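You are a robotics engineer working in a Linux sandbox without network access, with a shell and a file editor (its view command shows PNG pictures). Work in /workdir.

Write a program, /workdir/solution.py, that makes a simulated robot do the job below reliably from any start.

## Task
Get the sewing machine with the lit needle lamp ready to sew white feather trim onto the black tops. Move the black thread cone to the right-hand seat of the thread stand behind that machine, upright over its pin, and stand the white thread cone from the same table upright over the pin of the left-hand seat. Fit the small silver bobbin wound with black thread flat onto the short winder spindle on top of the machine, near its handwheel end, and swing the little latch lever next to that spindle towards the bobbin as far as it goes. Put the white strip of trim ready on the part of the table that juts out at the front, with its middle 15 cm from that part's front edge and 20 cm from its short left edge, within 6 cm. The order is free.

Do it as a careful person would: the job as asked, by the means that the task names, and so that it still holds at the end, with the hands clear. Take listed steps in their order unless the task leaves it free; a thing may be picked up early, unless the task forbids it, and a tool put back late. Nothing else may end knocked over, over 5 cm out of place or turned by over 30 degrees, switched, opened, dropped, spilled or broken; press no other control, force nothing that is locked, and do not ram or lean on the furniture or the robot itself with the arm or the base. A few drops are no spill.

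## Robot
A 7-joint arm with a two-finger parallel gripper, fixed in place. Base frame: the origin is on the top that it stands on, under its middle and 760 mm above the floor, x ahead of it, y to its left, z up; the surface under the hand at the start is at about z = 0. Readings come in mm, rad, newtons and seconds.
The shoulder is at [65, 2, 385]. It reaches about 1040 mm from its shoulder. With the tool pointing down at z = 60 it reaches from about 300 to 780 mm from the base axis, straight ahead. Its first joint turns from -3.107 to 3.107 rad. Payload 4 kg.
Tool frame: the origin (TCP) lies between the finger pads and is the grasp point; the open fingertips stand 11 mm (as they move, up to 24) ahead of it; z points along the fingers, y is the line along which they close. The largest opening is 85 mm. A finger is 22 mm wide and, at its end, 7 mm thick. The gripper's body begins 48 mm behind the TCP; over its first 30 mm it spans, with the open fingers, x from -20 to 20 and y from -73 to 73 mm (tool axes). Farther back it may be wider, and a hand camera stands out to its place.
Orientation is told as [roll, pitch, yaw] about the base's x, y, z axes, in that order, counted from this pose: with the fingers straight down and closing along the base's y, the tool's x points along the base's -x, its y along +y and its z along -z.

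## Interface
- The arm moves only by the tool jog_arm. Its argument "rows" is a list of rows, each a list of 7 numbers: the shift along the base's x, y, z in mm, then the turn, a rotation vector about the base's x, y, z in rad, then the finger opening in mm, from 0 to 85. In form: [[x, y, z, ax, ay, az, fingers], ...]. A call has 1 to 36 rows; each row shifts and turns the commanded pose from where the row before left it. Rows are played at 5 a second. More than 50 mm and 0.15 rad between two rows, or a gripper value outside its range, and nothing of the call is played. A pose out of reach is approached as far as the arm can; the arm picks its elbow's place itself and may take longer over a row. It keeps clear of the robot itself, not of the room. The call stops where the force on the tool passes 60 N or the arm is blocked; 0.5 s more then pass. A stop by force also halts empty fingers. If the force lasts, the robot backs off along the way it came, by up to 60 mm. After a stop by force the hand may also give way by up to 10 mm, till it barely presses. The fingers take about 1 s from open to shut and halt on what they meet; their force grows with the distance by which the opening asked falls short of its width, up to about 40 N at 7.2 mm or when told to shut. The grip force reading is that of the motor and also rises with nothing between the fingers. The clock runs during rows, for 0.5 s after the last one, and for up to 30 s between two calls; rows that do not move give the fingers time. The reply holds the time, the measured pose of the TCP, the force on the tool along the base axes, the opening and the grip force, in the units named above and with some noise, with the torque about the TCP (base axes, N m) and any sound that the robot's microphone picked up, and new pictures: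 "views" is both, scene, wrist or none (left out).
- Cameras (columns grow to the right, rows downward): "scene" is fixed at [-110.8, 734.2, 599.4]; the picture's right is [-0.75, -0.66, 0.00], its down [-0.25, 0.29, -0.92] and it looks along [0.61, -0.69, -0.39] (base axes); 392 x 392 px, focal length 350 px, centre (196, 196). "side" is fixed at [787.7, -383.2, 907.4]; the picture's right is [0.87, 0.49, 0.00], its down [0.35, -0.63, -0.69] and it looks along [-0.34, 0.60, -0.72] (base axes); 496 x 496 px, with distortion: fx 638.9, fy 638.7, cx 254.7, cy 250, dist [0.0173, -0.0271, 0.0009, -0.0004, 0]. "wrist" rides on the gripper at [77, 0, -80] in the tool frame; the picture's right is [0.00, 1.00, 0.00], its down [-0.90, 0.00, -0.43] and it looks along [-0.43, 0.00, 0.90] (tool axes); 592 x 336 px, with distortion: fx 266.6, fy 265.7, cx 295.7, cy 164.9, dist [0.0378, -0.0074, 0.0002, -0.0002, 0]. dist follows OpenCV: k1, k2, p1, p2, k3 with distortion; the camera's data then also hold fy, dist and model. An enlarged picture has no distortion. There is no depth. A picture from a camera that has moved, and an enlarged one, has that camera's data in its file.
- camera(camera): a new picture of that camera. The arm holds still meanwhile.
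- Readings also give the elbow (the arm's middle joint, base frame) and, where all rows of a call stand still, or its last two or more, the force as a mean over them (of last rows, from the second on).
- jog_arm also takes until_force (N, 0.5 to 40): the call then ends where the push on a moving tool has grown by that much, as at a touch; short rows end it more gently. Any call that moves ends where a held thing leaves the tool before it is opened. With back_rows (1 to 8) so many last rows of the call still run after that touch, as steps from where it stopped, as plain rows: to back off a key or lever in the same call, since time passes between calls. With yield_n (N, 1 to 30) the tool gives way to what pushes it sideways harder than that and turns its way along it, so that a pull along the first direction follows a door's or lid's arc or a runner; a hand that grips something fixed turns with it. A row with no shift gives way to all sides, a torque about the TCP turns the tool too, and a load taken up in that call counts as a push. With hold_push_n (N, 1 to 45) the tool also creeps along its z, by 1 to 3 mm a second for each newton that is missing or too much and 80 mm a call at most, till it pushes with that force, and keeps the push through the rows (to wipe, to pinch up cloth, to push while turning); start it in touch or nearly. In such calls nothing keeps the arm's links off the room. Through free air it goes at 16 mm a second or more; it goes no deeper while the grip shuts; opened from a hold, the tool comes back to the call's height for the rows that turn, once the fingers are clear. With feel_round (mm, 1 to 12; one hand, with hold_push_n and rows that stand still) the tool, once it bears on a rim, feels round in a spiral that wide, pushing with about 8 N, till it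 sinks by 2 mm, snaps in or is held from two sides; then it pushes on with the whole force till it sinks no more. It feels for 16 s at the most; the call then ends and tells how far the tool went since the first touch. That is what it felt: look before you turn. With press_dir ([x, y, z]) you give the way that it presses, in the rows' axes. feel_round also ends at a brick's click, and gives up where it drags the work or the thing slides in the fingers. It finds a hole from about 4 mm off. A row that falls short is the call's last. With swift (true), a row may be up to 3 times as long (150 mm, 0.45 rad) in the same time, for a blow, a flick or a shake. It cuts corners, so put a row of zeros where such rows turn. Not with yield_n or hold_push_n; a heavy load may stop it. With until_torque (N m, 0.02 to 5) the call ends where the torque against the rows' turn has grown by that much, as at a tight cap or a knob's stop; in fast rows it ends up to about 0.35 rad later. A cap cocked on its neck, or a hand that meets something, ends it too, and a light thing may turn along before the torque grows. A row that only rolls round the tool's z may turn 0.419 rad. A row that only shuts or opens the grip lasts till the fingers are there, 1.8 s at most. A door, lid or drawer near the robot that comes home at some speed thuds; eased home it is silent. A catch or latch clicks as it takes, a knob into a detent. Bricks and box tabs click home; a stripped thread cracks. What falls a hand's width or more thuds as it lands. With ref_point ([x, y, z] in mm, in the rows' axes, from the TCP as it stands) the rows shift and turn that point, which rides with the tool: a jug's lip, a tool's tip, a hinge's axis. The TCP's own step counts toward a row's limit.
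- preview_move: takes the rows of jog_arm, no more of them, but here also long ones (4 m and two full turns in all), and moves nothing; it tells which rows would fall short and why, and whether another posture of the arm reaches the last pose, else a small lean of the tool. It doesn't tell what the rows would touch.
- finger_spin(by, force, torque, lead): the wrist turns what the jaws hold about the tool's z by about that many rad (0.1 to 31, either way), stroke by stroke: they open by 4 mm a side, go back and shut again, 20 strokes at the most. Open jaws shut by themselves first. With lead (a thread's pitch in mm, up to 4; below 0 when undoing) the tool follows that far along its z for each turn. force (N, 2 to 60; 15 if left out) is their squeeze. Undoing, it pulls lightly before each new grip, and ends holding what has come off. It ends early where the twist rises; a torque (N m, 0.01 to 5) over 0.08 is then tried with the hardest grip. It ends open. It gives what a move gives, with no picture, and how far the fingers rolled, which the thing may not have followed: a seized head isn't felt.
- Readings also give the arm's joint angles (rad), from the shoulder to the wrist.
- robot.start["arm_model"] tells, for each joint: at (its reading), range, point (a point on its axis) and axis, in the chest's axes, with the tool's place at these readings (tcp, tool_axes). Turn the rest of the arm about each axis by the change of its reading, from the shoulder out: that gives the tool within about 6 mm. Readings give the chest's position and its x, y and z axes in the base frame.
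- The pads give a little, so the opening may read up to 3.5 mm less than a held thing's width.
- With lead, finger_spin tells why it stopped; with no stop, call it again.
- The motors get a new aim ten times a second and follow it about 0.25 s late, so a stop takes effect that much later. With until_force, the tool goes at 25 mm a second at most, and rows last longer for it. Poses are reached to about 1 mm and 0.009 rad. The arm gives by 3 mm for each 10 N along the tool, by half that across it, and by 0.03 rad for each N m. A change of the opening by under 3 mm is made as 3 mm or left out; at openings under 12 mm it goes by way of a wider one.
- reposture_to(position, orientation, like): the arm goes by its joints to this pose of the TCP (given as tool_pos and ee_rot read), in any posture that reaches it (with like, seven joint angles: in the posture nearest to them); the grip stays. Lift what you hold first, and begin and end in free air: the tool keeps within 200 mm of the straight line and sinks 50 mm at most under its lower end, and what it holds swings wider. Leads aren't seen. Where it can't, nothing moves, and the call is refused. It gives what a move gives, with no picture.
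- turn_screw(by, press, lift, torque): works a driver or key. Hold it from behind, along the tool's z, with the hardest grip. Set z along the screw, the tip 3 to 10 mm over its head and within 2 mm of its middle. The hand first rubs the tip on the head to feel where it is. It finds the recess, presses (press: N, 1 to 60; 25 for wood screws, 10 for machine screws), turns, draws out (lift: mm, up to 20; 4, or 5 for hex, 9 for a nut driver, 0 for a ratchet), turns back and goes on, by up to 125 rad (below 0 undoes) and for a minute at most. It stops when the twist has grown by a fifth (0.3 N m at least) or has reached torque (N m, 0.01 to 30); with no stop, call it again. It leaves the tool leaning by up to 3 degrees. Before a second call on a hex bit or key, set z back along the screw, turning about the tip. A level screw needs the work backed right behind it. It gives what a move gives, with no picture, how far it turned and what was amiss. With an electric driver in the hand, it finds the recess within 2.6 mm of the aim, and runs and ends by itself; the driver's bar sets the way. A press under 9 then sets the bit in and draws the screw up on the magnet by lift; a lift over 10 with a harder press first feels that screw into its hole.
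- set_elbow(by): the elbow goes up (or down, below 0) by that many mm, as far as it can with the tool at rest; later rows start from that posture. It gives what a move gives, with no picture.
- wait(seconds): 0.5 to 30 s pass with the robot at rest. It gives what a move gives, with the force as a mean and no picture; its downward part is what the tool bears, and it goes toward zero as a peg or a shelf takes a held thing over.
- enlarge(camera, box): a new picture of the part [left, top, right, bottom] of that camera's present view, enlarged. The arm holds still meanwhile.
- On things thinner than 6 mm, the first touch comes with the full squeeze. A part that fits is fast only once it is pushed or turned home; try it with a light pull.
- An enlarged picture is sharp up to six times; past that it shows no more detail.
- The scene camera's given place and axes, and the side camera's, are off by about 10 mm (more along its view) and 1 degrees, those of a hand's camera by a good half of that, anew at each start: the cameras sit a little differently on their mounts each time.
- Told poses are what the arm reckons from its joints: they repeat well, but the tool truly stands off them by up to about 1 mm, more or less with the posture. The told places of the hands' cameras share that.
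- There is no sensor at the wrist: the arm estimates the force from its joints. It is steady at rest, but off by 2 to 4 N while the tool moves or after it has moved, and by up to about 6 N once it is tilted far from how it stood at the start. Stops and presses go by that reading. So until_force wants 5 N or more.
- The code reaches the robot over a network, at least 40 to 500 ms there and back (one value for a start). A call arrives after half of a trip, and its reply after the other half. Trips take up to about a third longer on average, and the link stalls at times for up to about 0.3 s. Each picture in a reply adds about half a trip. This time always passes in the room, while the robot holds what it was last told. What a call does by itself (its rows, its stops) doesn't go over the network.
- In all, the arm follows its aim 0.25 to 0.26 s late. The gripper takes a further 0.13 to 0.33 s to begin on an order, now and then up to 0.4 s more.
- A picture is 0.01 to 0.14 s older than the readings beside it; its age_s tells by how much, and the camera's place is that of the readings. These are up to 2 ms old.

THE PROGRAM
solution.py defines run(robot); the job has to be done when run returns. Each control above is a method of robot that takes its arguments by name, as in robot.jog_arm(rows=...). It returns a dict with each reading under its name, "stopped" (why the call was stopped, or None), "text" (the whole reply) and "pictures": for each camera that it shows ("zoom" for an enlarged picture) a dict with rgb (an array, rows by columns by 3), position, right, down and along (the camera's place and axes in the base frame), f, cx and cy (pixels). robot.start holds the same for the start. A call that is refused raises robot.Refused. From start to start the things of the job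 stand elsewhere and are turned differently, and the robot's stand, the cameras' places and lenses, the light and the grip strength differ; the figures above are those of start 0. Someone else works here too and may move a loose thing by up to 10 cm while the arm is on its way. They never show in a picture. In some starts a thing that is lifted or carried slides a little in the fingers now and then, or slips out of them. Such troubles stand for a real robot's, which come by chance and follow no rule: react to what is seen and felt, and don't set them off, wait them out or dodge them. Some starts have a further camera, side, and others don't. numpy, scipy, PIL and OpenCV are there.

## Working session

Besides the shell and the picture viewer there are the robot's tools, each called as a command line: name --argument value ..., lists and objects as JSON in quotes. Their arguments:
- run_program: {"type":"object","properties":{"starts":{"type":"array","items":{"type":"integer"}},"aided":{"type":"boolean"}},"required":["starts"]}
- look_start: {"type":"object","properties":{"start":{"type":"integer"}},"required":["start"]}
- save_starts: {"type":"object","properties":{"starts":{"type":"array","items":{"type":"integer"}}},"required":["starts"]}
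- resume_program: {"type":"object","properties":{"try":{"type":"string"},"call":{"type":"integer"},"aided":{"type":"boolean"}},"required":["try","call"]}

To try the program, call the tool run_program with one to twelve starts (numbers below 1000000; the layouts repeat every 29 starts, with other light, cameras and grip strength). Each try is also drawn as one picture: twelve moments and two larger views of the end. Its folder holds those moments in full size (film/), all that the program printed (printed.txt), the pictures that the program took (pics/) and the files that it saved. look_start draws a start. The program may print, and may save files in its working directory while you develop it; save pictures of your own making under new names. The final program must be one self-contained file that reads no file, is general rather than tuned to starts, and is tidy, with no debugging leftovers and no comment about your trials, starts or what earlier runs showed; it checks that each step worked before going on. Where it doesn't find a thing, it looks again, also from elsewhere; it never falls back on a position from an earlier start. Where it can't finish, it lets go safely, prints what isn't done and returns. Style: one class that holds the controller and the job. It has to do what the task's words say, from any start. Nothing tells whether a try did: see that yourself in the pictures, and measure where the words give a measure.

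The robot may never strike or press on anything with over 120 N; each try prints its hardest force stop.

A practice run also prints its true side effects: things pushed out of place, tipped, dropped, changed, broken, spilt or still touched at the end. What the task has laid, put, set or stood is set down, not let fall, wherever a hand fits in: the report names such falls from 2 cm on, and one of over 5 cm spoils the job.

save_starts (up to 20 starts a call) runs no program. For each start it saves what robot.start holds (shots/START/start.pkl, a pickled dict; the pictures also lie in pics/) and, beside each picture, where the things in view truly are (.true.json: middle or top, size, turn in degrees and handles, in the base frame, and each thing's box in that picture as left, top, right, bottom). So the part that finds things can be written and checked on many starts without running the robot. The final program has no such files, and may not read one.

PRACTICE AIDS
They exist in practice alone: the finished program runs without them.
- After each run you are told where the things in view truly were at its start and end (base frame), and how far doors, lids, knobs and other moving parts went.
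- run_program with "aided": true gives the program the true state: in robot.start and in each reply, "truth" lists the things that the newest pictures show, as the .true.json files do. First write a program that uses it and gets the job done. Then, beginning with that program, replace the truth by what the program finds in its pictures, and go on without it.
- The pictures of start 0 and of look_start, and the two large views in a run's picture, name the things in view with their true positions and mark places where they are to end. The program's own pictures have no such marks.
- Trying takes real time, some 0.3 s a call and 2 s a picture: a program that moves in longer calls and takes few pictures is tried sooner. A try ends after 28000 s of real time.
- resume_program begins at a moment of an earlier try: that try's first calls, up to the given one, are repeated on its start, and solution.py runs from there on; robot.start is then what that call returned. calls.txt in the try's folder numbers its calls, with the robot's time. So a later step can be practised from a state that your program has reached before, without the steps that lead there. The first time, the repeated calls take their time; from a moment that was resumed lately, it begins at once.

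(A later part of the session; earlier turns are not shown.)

```bash
cd /workdir; ls; ls dev src; wc -l src/*
```

```text
__pycache__
dev
pics
runs
shots
solution.py
src
start0
dev:
a.png
b.png
base.py
dbg.py
e1.py
e10.py
e11.py
e12.py
e13.py
e14.py
e15.py
e2.py
e3.py
e4.py
e5.py
e6.py
e7.py
e8.py
e9.py
ed.py
g1.py
kin.py
lg.py
m_scene_0.png
m_scene_12.png
m_scene_24.png
m_side_0.png
m_side_12.png
m_side_24.png
m_wrist_0.png
m_wrist_12.png
m_wrist_24.png
mk.sh
mm.py
mont.py
off.py
pv.py
q.py
sol_prev.py
t1.py
t10.py
t2.py
t3.py
t4.py
t5.py
t6.py
t7.py
t8.py
t9.py
tb.py
tb2.py
tb3.py
tr.py
tt.py

src:
a_head.py
b_move.py
c_geom.py
d_see.py
e_job.py
z_run.py
   81 src/a_head.py
  163 src/b_move.py
  122 src/c_geom.py
  167 src/d_see.py
  384 src/e_job.py
    4 src/z_run.py
  921 total
```

```bash
cd /workdir; cat src/a_head.py src/b_move.py src/c_geom.py
```

```text
"""Gets the sewing machine ready: two thread cones, the bobbin, its latch and the trim.

Lengths are in mm, angles in degrees unless they are named otherwise, and places
in the robot's base frame. Everything is found with the camera on the hand.
"""
import itertools
from types import SimpleNamespace

import cv2
import numpy as np
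from scipy.optimize import least_squares
from scipy.spatial.transform import Rotation

UP = np.array([0.0, 0.0, 1.0])
FLAT = np.array([1.0, 1.0, 0.0])

# The robot.
FINGERS_DOWN = np.diag([-1.0, 1.0, -1.0])
LENS_ON_TOOL = np.array([77.0, 0.0, -80.0])
LENS_AXES = np.array([[0.0, 1.0, 0.0], [-0.902, 0.0, -0.431], [-0.431, 0.0, 0.902]]).T
SHOULDER = np.array([62.0, 0.0, 385.0])
WRIST_BEHIND_TCP = 310.0
WRIST_REACH = (305.0, 715.0)
LAST_JOINT_GAP = 12.0        # the last joint cannot bring the tool's yaw this near to the arm's own
WIDE_OPEN = 85.0
ROBOT_FOOT = 135.0           # half the width of the plate that it stands on
MOUNT_SPREAD = np.array([5.0, 5.0, 9.0, 0.008, 0.008, 0.008])
HOME, HOME_YAW = np.array([390.0, 240.0, 520.0]), -45.0
HOME_JOINTS = [0.6, 0.1, 0.0, 1.4, 0.0, 1.6, 1.8]
TRAVEL_HEIGHT = 340.0
TURNING_PLACE = np.array([450.0, 260.0, 390.0])      # every yaw is in reach here

# The things of the job.
CONE_HEIGHT, CONE_FOOT_RADIUS = 115.0, 34.0
CONE_TAPER = 0.2             # mm of width for each mm of height
TUBE_RADIUS, TUBE_HEIGHT = 13.5, 110.5      # the green tube's end, and its middle's height over the cone's foot
SEAT_RADIUS, SEAT_PIN_HEIGHT = 52.0, 70.0
BOBBIN_RADIUS, BOBBIN_HEIGHT, BOBBIN_HOLE_RADIUS = 10.5, 9.0, 3.17
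WINDER_RADIUS, SPINDLE_HEIGHT = 12.9, 11.0
LATCH_LENGTH, LATCH_WIDTH = 42.0, 6.5
TRIM_WIDTH = 30.0
MACHINE_FRONT, MACHINE_END = 60.0, 200.0      # the hand keeps so far in front of the winder, or to its right

# How they are handled.
CONE_LEAN, CONE_OPENING, CONE_GRIP_HEIGHT, CONE_CLEARANCE = 30.0, 82.0, 77.0, 150.0
POLE_DETOUR = 100.0          # cones pass this far in front of the seats, clear of the stand's pole
BOBBIN_LEAN, BOBBIN_OPENING, BOBBIN_GRIP_HEIGHT = 8.0, 36.0, 4.4      # the fingertips' height over its underside
TRIM_OPENING = 30.0
# Views of the winder: yaw from the arm's own, lean, distance, and angle above the lens's axis.
WINDER_VIEWS = ((-69, 12, 160, 8), (-30, 26, 160, 20), (-50, 3, 280, -12), (-110, -29, 210, 21),
                (-205, -8, 290, 21), (-230, 0, 160, 21), (-250, -29, 190, -12))


def unit(vector):
    return vector / np.linalg.norm(vector, axis=-1, keepdims=True)


def heading(yaw):
    """The level unit vector (or vectors) at this yaw."""
    yaw = np.radians(yaw)
    return np.stack([np.cos(yaw), np.sin(yaw), np.zeros_like(yaw)], -1)


def yaw_of(vector):
    return float(np.degrees(np.arctan2(vector[1], vector[0])))


def wrapped(angle, period=360.0):
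    return (angle + period / 2) % period - period / 2


def level_distance(a, b):
    return float(np.linalg.norm((a - b)[:2]))


def attitude(yaw, lean=0.0):
    """The tool's axes with the fingers down, leaning so that they point towards yaw."""
    return Rotation.from_euler("ZY", [yaw, -lean], degrees=True).as_matrix() @ FINGERS_DOWN


class Job:
    """Holds the controller and does the job.

    A step that goes wrong raises RuntimeError; it is then begun again with a fresh look.
    """

    def __init__(self, robot):
        self.robot = robot
        self.held = None             # the opening with which a thing was gripped, while it is in the hand
        self.trail = []              # the poses that the held thing has come by
        self.mount = np.zeros(6)     # shift and turn of the hand camera from its told pose, in its own axes
        self.read(robot.start)
        self.opening = WIDE_OPEN     # the opening asked for
        self.yaw, self.lean = self.angles[0], -self.angles[1]      # the attitude asked for
        lens = robot.start["pictures"]["wrist"]
        self.focal, self.centre = lens["f"], np.array([lens["cx"], lens["cy"]])
        self.frame = np.array(lens["rgb"].shape[1::-1], float)
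        self.corner = self.back = self.left = None    # the jutting part's front left corner, and the table's axes
        self.facing = None           # the yaw that faces the table's back
        self.winder = None           # the middle of the winder's disc
        self.latch_at_rest = None    # the yaw of the latch before it is swung
        self.latch_force = 18.0      # N; each further push is firmer
        self.seats = {}              # the middle of each seat's top
        self.seats_seen_free = set()
        self.last_seen = {}

    # ------------------------------------------------------------------ moving

    def read(self, reply):
        """Takes in the readings of a reply, and notices a thing that has left the hand."""
        self.tcp = np.array(reply["tool_pos"], float)
        self.axes = Rotation.from_euler("xyz", reply["ee_rot"]).as_matrix() @ FINGERS_DOWN
        self.angles = np.degrees(reply["ee_rot"][::-1])
        self.joints = np.array(reply["joint angles"], float)
        joint_yaw = yaw_of(self.tcp) + np.degrees(self.joints[6]) - 180
        self.angles[0] = joint_yaw + wrapped(self.angles[0] - joint_yaw)
        self.width = max(float(reply["gripper_width"]), 0.0)
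        self.stopped = reply.get("stopped")
        if self.held is not None and (self.width < 0.4 * self.held or "left the tool" in (self.stopped or "")):
            self.held = None
            raise RuntimeError("it slipped out of the fingers")

    def tip_length(self, opening=None):
        """How far the fingertips stand ahead of the TCP."""
        opening = self.width if opening is None else opening
        return 24.0 - 13.0 * (min(opening, WIDE_OPEN) / WIDE_OPEN) ** 2.6

    @staticmethod
    def in_reach(position, yaw, lean):
        wrist = position - WRIST_BEHIND_TCP * attitude(yaw, lean)[:, 2] - SHOULDER
        return (WRIST_REACH[0] < np.linalg.norm(wrist) < WRIST_REACH[1]
                and abs(wrapped(yaw - yaw_of(wrist))) > LAST_JOINT_GAP)

    def jog(self, position, yaw=None, lean=None, step=45.0, **options):
        """Goes straight to a pose, turning the way that the last joint's range allows."""
        if yaw is not None:
            self.yaw = yaw_of(position) - 180 + wrapped(yaw - yaw_of(position) + 180)
        if lean is not None:
            self.lean = lean
        while True:
            shift, turn = position - self.tcp, np.array([self.yaw, -self.lean, 0.0]) - self.angles
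            count = int(max(1, np.ceil(np.linalg.norm(shift) / step), np.ceil(np.linalg.norm(turn) / 7)))
            frames = Rotation.from_euler("ZYX", self.angles + np.arange(count + 1)[:, None] * turn / count, degrees=True)
            rows = [[*(shift / count).tolist(), *roll.tolist(), self.opening]
                    for roll in (frames[1:] * frames[:-1].inv()).as_rotvec()[:36]]
            begun = self.tcp, self.angles
            self.read(self.robot.jog_arm(rows=rows, **options))
            stuck = np.linalg.norm(self.tcp - begun[0]) + np.linalg.norm(self.angles - begun[1]) < 10
            if count <= 36 or self.stopped or stuck:
                return

    def move(self, position, yaw=None, lean=None, step=45.0):
        """Goes straight to a pose through free air."""
        self.jog(position, yaw, lean, step)
        if self.stopped or np.linalg.norm(self.tcp - position) > 12:
            raise RuntimeError(f"the hand did not get to {np.round(position)} ({self.stopped or 'out of reach'})")
        self.trail.append((self.tcp, self.yaw, self.lean))

    def travel(self, position, yaw, lean):
        """Goes to a pose by a way that stays above the things on the table and above the machine."""
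        turn = yaw_of(position) - 180 + wrapped(yaw - yaw_of(position) + 180) - self.angles[0]
        far = level_distance(self.tcp, position) > 130 or abs(turn) > 45
        height = TRAVEL_HEIGHT if far else min(max(self.tcp[2], position[2]), TRAVEL_HEIGHT)
        if self.tcp[2] < height - 30:
            self.jog(self.tcp * FLAT + UP * height)
        if abs(turn) > 100:
            self.jog(TURNING_PLACE, self.angles[0] + turn / 2, 0.0)
        if position[2] < height - 30:
            self.jog(position * FLAT + UP * height, yaw, lean)
        self.move(position, yaw, lean)

    def touch(self, position, force=6.0, step=3.0):
        """Goes slowly towards a place and tells whether it met something on the way."""
        self.jog(position, step=step, until_force=force)
        return bool(self.stopped)

    def fingers(self, opening):
        self.opening = float(opening)
        self.read(self.robot.jog_arm(rows=[[0, 0, 0, 0, 0, 0, self.opening]] * 2))

    def grasp(self, least, most):
        """Shuts the fingers on a thing whose width lies in this range."""
        self.fingers(0)
        if not least <= self.width <= most:
            raise RuntimeError(f"the fingers shut to {self.width:.1f} mm")
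        self.held, self.trail = self.width, [(self.tcp, self.yaw, self.lean)]

    def release(self, opening):
        self.held = None
        self.fingers(opening)

    def brush(self, openings):
        """Opens or shuts the fingers while their tips stay lightly on the table."""
        self.opening = float(openings[-1])
        self.read(self.robot.jog_arm(rows=[[0, 0, 0, 0, 0, 0, float(opening)] for opening in openings],
                                     hold_push_n=4, press_dir=[0, 0, -1]))

    def take_posture(self):
        """Brings the arm into the elbow-up posture from which all of the work is reached."""
        shift = HOME - self.tcp
        count = int(np.linalg.norm(shift) / 45) + 1
        self.read(self.robot.jog_arm(rows=[[*(shift / count).tolist(), 0, 0, 0, self.opening]] * count))
        self.read(self.robot.reposture_to(position=HOME.tolist(), orientation=[0, 0, float(np.radians(HOME_YAW))],
                                          like=HOME_JOINTS))
        self.yaw, self.lean = HOME_YAW, 0.0

    # ------------------------------------------------------------------ looking

    def look(self):
        return self.as_view(self.robot.camera(camera="wrist")["pictures"]["wrist"])

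    def look_closely(self, target, half):
        """An enlarged picture that shows at least half mm to each side of target."""
        lens = SimpleNamespace(origin=self.tcp + self.axes @ LENS_ON_TOOL, axes=self.axes @ LENS_AXES,
                               focal=self.focal, centre=self.centre)
        rows = half * self.focal / np.linalg.norm(target - lens.origin)
        size = self.frame / 2 * np.clip(2 * rows / self.frame[1], 1 / 6, 0.9)
        middle = np.clip(self.project(lens, target), size, self.frame - size)
        box = [int(round(edge)) for edge in (*(middle - size), *(middle + size))]
        return self.as_view(self.robot.enlarge(camera="wrist", box=box)["pictures"]["zoom"])

    def viewpoint(self, target, yaw, lean, distance, above=5.0, aside=0.0):
        """The TCP's place from which target shows so far away, so many degrees above and beside the lens's axis."""
        sight = unit(np.array([np.tan(np.radians(aside)), -np.tan(np.radians(above)), 1.0]))
        return target - attitude(yaw, lean) @ (LENS_ON_TOOL + LENS_AXES @ sight * distance)

    def look_from(self, position, yaw, lean):
        self.travel(position, yaw, lean)
        return self.look()

    def look_from_each(self, positions, leans):
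        """Views from these places, facing the table's back, each with the first of the leans that is in reach."""
        views = []
        for position in positions:
            lean = next((lean for lean in leans if self.in_reach(position, self.facing, lean)), None)
            if lean is not None:
                views.append(self.look_from(position, self.facing, lean))
        return views

    def look_down_on(self, spot, shifts=(-60, 60)):
        """Wide views of the table round spot, from high up and from places apart along the table."""
        return self.look_from_each([spot * FLAT + self.left * shift + self.back * 20 + UP * 400 for shift in shifts],
                                   (-15, 0, 15, -30))

    # ------------------------------------------------------------------ pictures and their geometry

    def as_view(self, picture):
        """A hand camera's picture without distortion, with a mask of what the fingers leave free."""
        focal = np.array([picture["f"], picture.get("fy", picture["f"])], float)
        centre = np.array([picture["cx"], picture["cy"]], float)
        rgb = np.asarray(picture["rgb"], np.float32)
        free = np.ones(rgb.shape[:2], np.float32)
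        if "dist" in picture:
            lens = np.array([[focal[0], 0, centre[0]], [0, focal[1], centre[1]], [0, 0, 1]])
            rgb, free = (cv2.undistort(a, lens, np.asarray(picture["dist"], float)) for a in (rgb, free))
        for side in (-1, 1):
            inner = self.width / 2 - 1
            corners = np.array([[x, side * (inner + y), z] for x in (-14, 14) for y, z in
                                ((0, self.tip_length() + 3), (16, self.tip_length() + 3), (0, -30), (48, -30))])
            seen = (corners - LENS_ON_TOOL) @ LENS_AXES
            outline = cv2.convexHull((seen[:, :2] / seen[:, 2:] * focal + centre).astype(np.int32))
            cv2.fillConvexPoly(free, outline, 0)
        axes = Rotation.from_matrix(np.array([picture[k] for k in ("right", "down", "along")], float).T)
        return SimpleNamespace(rgb=rgb, grey=rgb.mean(2), free=free, focal=focal, centre=centre,
                               origin=np.array(picture["position"], float), axes=axes.as_matrix())

    def lens_pose(self, view, mount=None):
        """Place and axes of the camera, corrected by how it truly sits on its mount."""
        mount = self.mount if mount is None else mount
        return view.origin + view.axes @ mount[:3], view.axes @ Rotation.from_rotvec(mount[3:]).as_matrix()

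    def project(self, view, points):
        origin, axes = self.lens_pose(view)
        seen = (points - origin) @ axes
        return seen[..., :2] / np.maximum(seen[..., 2:], 1.0) * view.focal + view.centre

    def ray(self, view, pixels, mount=None):
        origin, axes = self.lens_pose(view, mount)
        flat = (np.asarray(pixels, float) - view.centre) / view.focal
        return origin, unit(np.concatenate([flat, np.ones_like(flat[..., :1])], -1) @ axes.T)

    def on_level(self, view, pixels, height):
        """Where the rays through these pixels meet the level plane at this height."""
        origin, along = self.ray(view, pixels)
        return origin + along * (height - origin[2]) / np.minimum(along[..., 2:], -1e-3)

    def triangulate(self, sightings):
        """The point nearest to the rays of (view, pixel) pairs, and by how much they miss it at most."""
        rays = [self.ray(view, pixel) for view, pixel in sightings]
        across = [np.eye(3) - np.outer(along, along) for _, along in rays]
        point = np.linalg.lstsq(sum(across), sum(m @ origin for m, (origin, _) in zip(across, rays)), rcond=None)[0]
        return point, max(np.linalg.norm(m @ (point - origin)) for m, (origin, _) in zip(across, rays))

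    def sample(self, view, points, layer=None):
        """A layer of the view (grey, if none is given) at a 2-D array of points, and which of them show."""
        pixels = self.project(view, points).astype(np.float32)
        values = cv2.remap(view.grey if layer is None else layer, pixels, None, cv2.INTER_LINEAR,
                           borderMode=cv2.BORDER_REPLICATE)
        return values, cv2.remap(view.free, pixels, None, cv2.INTER_LINEAR) > 0.99

    @staticmethod
    def grid(centre, half, pitch):
        """A level square of points round centre; columns go along x and rows along y."""
        steps = np.arange(-half, half + pitch / 2, pitch)
        x, y = np.meshgrid(steps, steps)
        return np.asarray(centre, float) + np.stack([x, y, np.zeros_like(x)], -1)

    def ring_map(self, view, points, pitch, radii):
        """For each point of a grid, how well the edges round it follow circles of these radii (up to 1)."""
        grey, shows = self.sample(view, points)
        grey = cv2.GaussianBlur(np.log(grey + 15), (0, 0), 0.8)
        gx, gy = (cv2.Sobel(grey, cv2.CV_32F, *order) / 8 for order in ((1, 0), (0, 1)))
        weight = cv2.erode(shows.astype(np.float32), np.ones((5, 5))) / (gx * gx + gy * gy + 0.012 ** 2)
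        half = int(max(radii) / pitch) + 3
        x, y = np.meshgrid(*[np.arange(-half, half + 1.0)] * 2)
        ring = sum(np.exp(-(np.hypot(x, y) - radius / pitch) ** 2) for radius in radii)
        ring, turn = ring / ring.sum(), 2 * np.arctan2(y, x)
        return (cv2.filter2D((gx * gx - gy * gy) * weight, -1, ring * np.cos(turn), borderType=cv2.BORDER_CONSTANT)
                + cv2.filter2D(2 * gx * gy * weight, -1, ring * np.sin(turn), borderType=cv2.BORDER_CONSTANT))

    def sweep_for_rings(self, views, centre, half, pitch, heights, radii, count):
        """The level rings that all views agree on best, as (score, centre) pairs, best first."""
        points = self.grid(centre * FLAT, half, pitch)
        scores = np.array([np.min([self.ring_map(view, points + UP * height, pitch, radii) for view in views], 0)
                           for height in heights])
        best, level = scores.max(0), scores.argmax(0)
        found = []
        for _ in range(count):
            row, column = np.unravel_index(best.argmax(), best.shape)
            found.append((float(best[row, column]), points[row, column] + UP * heights[level[row, column]]))
            cv2.circle(best, (int(column), int(row)), int(1.5 * max(radii) / pitch), -1.0, -1)
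        return found

    def fit_circle(self, view, centre, radius, slack, outward=0, contrast=0.05):
        """Fits a level circle to the edges within slack of the given one.

        outward is 1 where it must get brighter outwards, -1 where darker and 0 for either.
        Gives the centre (at the given height), the radius and the share of the rim that was seen.
        """
        spokes = heading(np.arange(0.0, 360.0, 5.0))
        pixel = np.linalg.norm(centre - view.origin) / view.focal[0]
        reach = np.arange(max(radius - slack, 0.3 * radius), radius + slack, pixel / 2)
        grey, shows = self.sample(view, centre + spokes[:, None] * reach[:, None])
        grey = cv2.GaussianBlur(np.sqrt(grey / 128), (0, 0), sigmaX=2.0, sigmaY=0.01)
        slope = np.gradient(grey, axis=1) * 6
        slope = (slope * outward if outward else np.abs(slope)) * shows
        middle = slope[:, 1:-1]
        spoke, step = np.nonzero((middle > contrast) & (middle >= slope[:, :-2]) & (middle > slope[:, 2:])
                                 & shows[:, :-2] & shows[:, 2:])
        if len(spoke) < 12:
            return centre, radius, 0.0
        before, peak, after = (slope[spoke, step + k] for k in range(3))
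        distance = reach[step + 1] + pixel / 4 * (before - after) / (before - 2 * peak + after)
        edges = spokes[spoke, :2] * distance[:, None]
        tolerance = max(0.7 * pixel, 0.022 * radius)
        shifts = self.grid(np.zeros(3), slack, max(tolerance, slack / 20)).reshape(-1, 3)[:, :2]
        distances = np.linalg.norm(edges - shifts[:, None], axis=2)
        sizes = radius * np.array([0.94, 0.97, 1.0, 1.03, 1.06])
        votes = np.array([np.exp(-((distances - size) / (2 * tolerance)) ** 2) @ np.minimum(peak, 4 * contrast)
                          for size in sizes])
        size, shift = np.unravel_index(votes.argmax(), votes.shape)
        fit = least_squares(lambda c: np.append(np.linalg.norm(edges - c[:2], axis=1) - c[2], 0.2 * (c[2] - radius)),
                            [*shifts[shift], sizes[size]], loss="arctan", f_scale=tolerance)
        agreeing = np.unique(spoke[np.abs(fit.fun[:-1]) < 1.5 * tolerance])
        return centre + [*fit.x[:2], 0], float(fit.x[2]), len(agreeing) / len(spokes)
```

```bash
cd /workdir; cat src/d_see.py
```

```text
    # ------------------------------------------------------------------ what the pictures show

    def table_in(self, view):
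        """The table's yaw and the front left corner of its jutting part, or None."""
        pitch = 2.5
        points = self.grid(view.origin * FLAT, 650, pitch)
        grey, shows = self.sample(view, points)
        dark = (grey < 0.55 * np.percentile(grey[shows], 75)) & shows
        floor = cv2.morphologyEx(dark.astype(np.uint8), cv2.MORPH_OPEN, np.ones((15, 15)))
        rim = (cv2.dilate(floor, np.ones((3, 3))) > floor) & ~dark & (cv2.erode(shows.astype(np.uint8), np.ones((7, 7))) > 0)
        smooth = cv2.GaussianBlur(floor.astype(np.float32), (0, 0), 2.5)
        inward = -np.stack([cv2.Sobel(smooth, cv2.CV_32F, 1, 0), cv2.Sobel(smooth, cv2.CV_32F, 0, 1), 0 * smooth], -1)
        spots, inward = points[rim], unit(inward[rim] + 1e-9)

        def longest_line(spots, inward, normal):
            spots = spots[inward @ normal > 0.95]
            offsets = spots @ normal
            return max((spots[np.abs(offsets - offset) < 6] for offset in offsets[::4]), key=len, default=spots)

        front = max((longest_line(spots, inward, heading(yaw)) for yaw in np.arange(-135.0, 45.0, 1.5)), key=len)
        if len(front) * pitch < 350:
            return None
        back = np.linalg.svd((front - front.mean(0))[:, :2], full_matrices=False)[2][1]
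        back = np.append(back, 0) * np.sign(back @ (view.origin - front.mean(0))[:2])
        left, depth = np.cross(UP, back), (spots - front.mean(0)) @ back
        jutting = (depth > 15) & (depth < 130) & (np.abs(spots @ left - (front @ left).max()) < 60)
        side = longest_line(spots[jutting], inward[jutting], -left)
        if len(side) * pitch < 60:
            return None
        return yaw_of(back), back * (front @ back).mean() + left * (side @ left).mean()

    def tubes_in(self, view):
        """The green card tubes that stick out of thread cones: the pixel and the width of each."""
        red, green, blue = cv2.GaussianBlur(view.rgb, (0, 0), 0.7).transpose(2, 0, 1)
        mask = ((green > 1.35 * red + 3) & (green > 1.15 * blue + 2)).astype(np.uint8)
        blocked = cv2.dilate((view.free < 0.99).astype(np.uint8), np.ones((3, 3)), borderValue=1,
                             borderType=cv2.BORDER_CONSTANT)
        tubes = []
        for outline in cv2.findContours(cv2.morphologyEx(mask, cv2.MORPH_CLOSE, np.ones((3, 3))),
                                        cv2.RETR_EXTERNAL, cv2.CHAIN_APPROX_NONE)[0]:
            moments = cv2.moments(cv2.convexHull(outline))
            if moments["m00"] > 25 and not blocked[outline[:, 0, 1], outline[:, 0, 0]].any():
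                pixel = np.array([moments["m10"], moments["m01"]]) / moments["m00"]
                rays = self.ray(view, outline[:, 0])[1]
                tubes.append(SimpleNamespace(pixel=pixel, angle=np.linalg.norm(rays[:, None] - rays, axis=2).max()))
        return tubes

    def colour_of(self, views, top):
        """The colour of the thread on an upright cone with its tube at top."""
        shades = []
        for view in views:
            around = heading(yaw_of(view.origin - top) + np.arange(-40.0, 41.0, 10.0))
            depths = np.arange(10.0, 50.0, 5.0)[:, None, None]
            rgb, shows = self.sample(view, top - UP * depths + around * (19 + 0.12 * depths), view.rgb)
            shades.extend(rgb[shows] / np.percentile(view.grey, 70))
        if not shades:
            return None
        shade = np.median(shades, 0)
        if shade.max() < 0.3:
            return "black"
        return "white" if shade.min() > 0.7 * shade.max() else "coloured"

    def cones_in(self, views):
        """The cones whose tubes show in two views: the tube's middle and the thread's colour."""
        cones = []
        for first, second in itertools.combinations(views, 2):
            for a, b in itertools.product(self.tubes_in(first), self.tubes_in(second)):
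                tube, miss = self.triangulate([(first, a.pixel), (second, b.pixel)])
                widths = np.array([a.angle, b.angle]) * np.linalg.norm(tube - [first.origin, second.origin], axis=1)
                if miss < 4 and np.all(np.abs(widths / (2 * TUBE_RADIUS) - 1) < 0.25):
                    cones.append(SimpleNamespace(tube=tube, colour=self.colour_of([first, second], tube)))
        return cones

    def dark_spots_in(self, view, height):
        """Dark spots no larger than a bobbin on a bright surface, darkest first."""
        grey = cv2.GaussianBlur(view.grey, (0, 0), 0.8)
        size = int(1.2 * 2 * BOBBIN_RADIUS * view.focal[0] / (view.origin[2] - height)) | 1
        around = cv2.morphologyEx(grey, cv2.MORPH_CLOSE, np.ones((size, size)))
        depth = (around - grey) / np.percentile(view.grey, 70) * view.free
        count, labels, boxes, _ = cv2.connectedComponentsWithStats((depth > 0.15).astype(np.uint8))
        spots = []
        for label in range(1, count):
            if boxes[label, 2:4].max() <= 1.6 * size:
                rows, columns = np.nonzero(labels == label)
                weights = depth[rows, columns]
                pixel = np.array([columns @ weights, rows @ weights]) / weights.sum()
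                spots.append((weights.max(), self.on_level(view, pixel, height)))
        return [spot for _, spot in sorted(spots, key=lambda entry: -entry[0])
                if self.is_open(spot) and level_distance(spot, view.origin) < 280]

    def bobbin_in(self, view, guess, slack):
        """A flat bobbin near guess, or None: the middle of its top face, at guess's height and as its size tells."""
        pitch = max(0.2, np.linalg.norm(guess - view.origin) / view.focal[0])
        points = self.grid(guess, slack + BOBBIN_RADIUS + 2, pitch)
        scales = (0.9, 0.95, 1.0, 1.05, 1.1)
        holes, rims = (np.array([self.ring_map(view, points, pitch, [radius * scale]) for scale in scales])
                       for radius in (BOBBIN_HOLE_RADIUS, BOBBIN_RADIUS))
        best = np.unravel_index((holes + rims).argmax(), holes.shape)
        if holes[best] + rims[best] < 0.8 or min(holes[best], rims[best]) < 0.18:
            return None
        for radius, outward, contrast in ((BOBBIN_HOLE_RADIUS, 1, 0.015), (BOBBIN_RADIUS, 0, 0.01)):
            top, seen, share = self.fit_circle(view, points[best[1:]], radius * scales[best[0]], 1.2, outward, contrast)
            if share > 0.6:
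                origin = self.lens_pose(view)[0]
                return SimpleNamespace(top=top, by_size=origin + (top - origin) * radius / seen)
        return None

    def latch_in(self, view):
        """The dark bar next to the winder: its free end, which points to the front, and its direction; or None."""
        pitch = 0.5
        points = self.grid(self.winder + UP * SPINDLE_HEIGHT, 65, pitch)
        grey, shows = self.sample(view, points)
        shade = np.where(shows, np.clip(grey / np.median(grey[shows]), 0.5, 1.0), 1.0).astype(np.float32)
        near = np.abs(np.linalg.norm(points - points.mean((0, 1)), axis=2) - 30) < 15
        offsets = self.grid(np.zeros(3), LATCH_LENGTH / 2 + 6, pitch)
        bars = []
        for way in heading(self.facing + 180 + np.arange(-50.0, 51.0)):
            beyond = np.maximum(np.abs(offsets @ way) - LATCH_LENGTH / 2,
                                np.abs(offsets @ np.cross(UP, way)) - LATCH_WIDTH / 2)
            bar, margin = beyond < 0, (beyond > 0.5) & (beyond < 3.5)
            contrast = cv2.filter2D(shade, -1, margin / margin.sum() - bar / bar.sum()) * near
            middle = points[np.unravel_index(contrast.argmax(), contrast.shape)]
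            bars.append((contrast.max(), middle + way * LATCH_LENGTH / 2, way))
        contrast, end, way = max(bars, key=lambda bar: bar[0])
        return (end, way) if contrast > 0.12 else None

    def trim_in(self, view):
        """The white strip on the open table: its middle, its yaw and its length; or None."""
        pitch = 2.0
        points = self.grid(view.origin * FLAT, min(2.2 * view.origin[2], 520), pitch)
        blue, shows = self.sample(view, points, view.rgb[..., 2])
        blue = cv2.GaussianBlur(blue, (0, 0), 1.0)
        shows &= self.is_open(points, 45)
        if not shows.any():
            return None
        table = np.median(blue[shows])
        bright = shows & (cv2.erode(blue, np.ones((3, 3))) > 0.6 * table)
        ground = cv2.morphologyEx(np.where(bright, blue, 255).astype(np.float32), cv2.MORPH_OPEN,
                                  cv2.getStructuringElement(cv2.MORPH_ELLIPSE, (27, 27)))
        gain = bright * blue / np.minimum(ground, table * 1.12)
        white = cv2.morphologyEx((gain > 1.1).astype(np.uint8), cv2.MORPH_OPEN, np.ones((7, 7)))
        count, labels = cv2.connectedComponents(cv2.dilate(white, np.ones((9, 9))))
        strips = []
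        for label in range(1, count):
            part = (labels == label) & (white > 0)
            spots = points[part]
            way = np.linalg.svd(spots - spots.mean(0), full_matrices=False)[2][0]
            along = spots @ way
            length = np.ptp(along)
            near = spots[np.abs(along - along.min() - length / 2) < 35]
            if 130 < length < 300 and 0.65 < len(spots) * pitch ** 2 / length / TRIM_WIDTH < 1.5 and len(near):
                strips.append(SimpleNamespace(middle=near.mean(0), yaw=yaw_of(way), length=length,
                                              whiteness=float(np.median(gain[part]))))
        strips = [strip for strip in strips if self.is_open(strip.middle)]
        return max(strips, key=lambda strip: strip.length * (strip.whiteness - 1), default=None)

    def is_open(self, points, margin=0.0):
        """Which points lie on the open table: in front of the machine, or beside its handwheel end."""
        ahead, beside = (self.winder - points) @ self.back, (self.winder - points) @ self.left
        return (((points - self.corner) @ self.back > 5) & ((points - self.corner) @ self.left < 150)
                & (ahead + margin > np.where(beside > MACHINE_END, 0, MACHINE_FRONT))
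                & (np.abs(points[..., :2]).max(-1) > ROBOT_FOOT - margin) & (points[..., 0] > 0))

    def on_table(self, from_left, from_front, height=0.0):
        """The point so far from the jutting part's left edge and from its front edge."""
        return self.corner - self.left * from_left + self.back * from_front + UP * height
```

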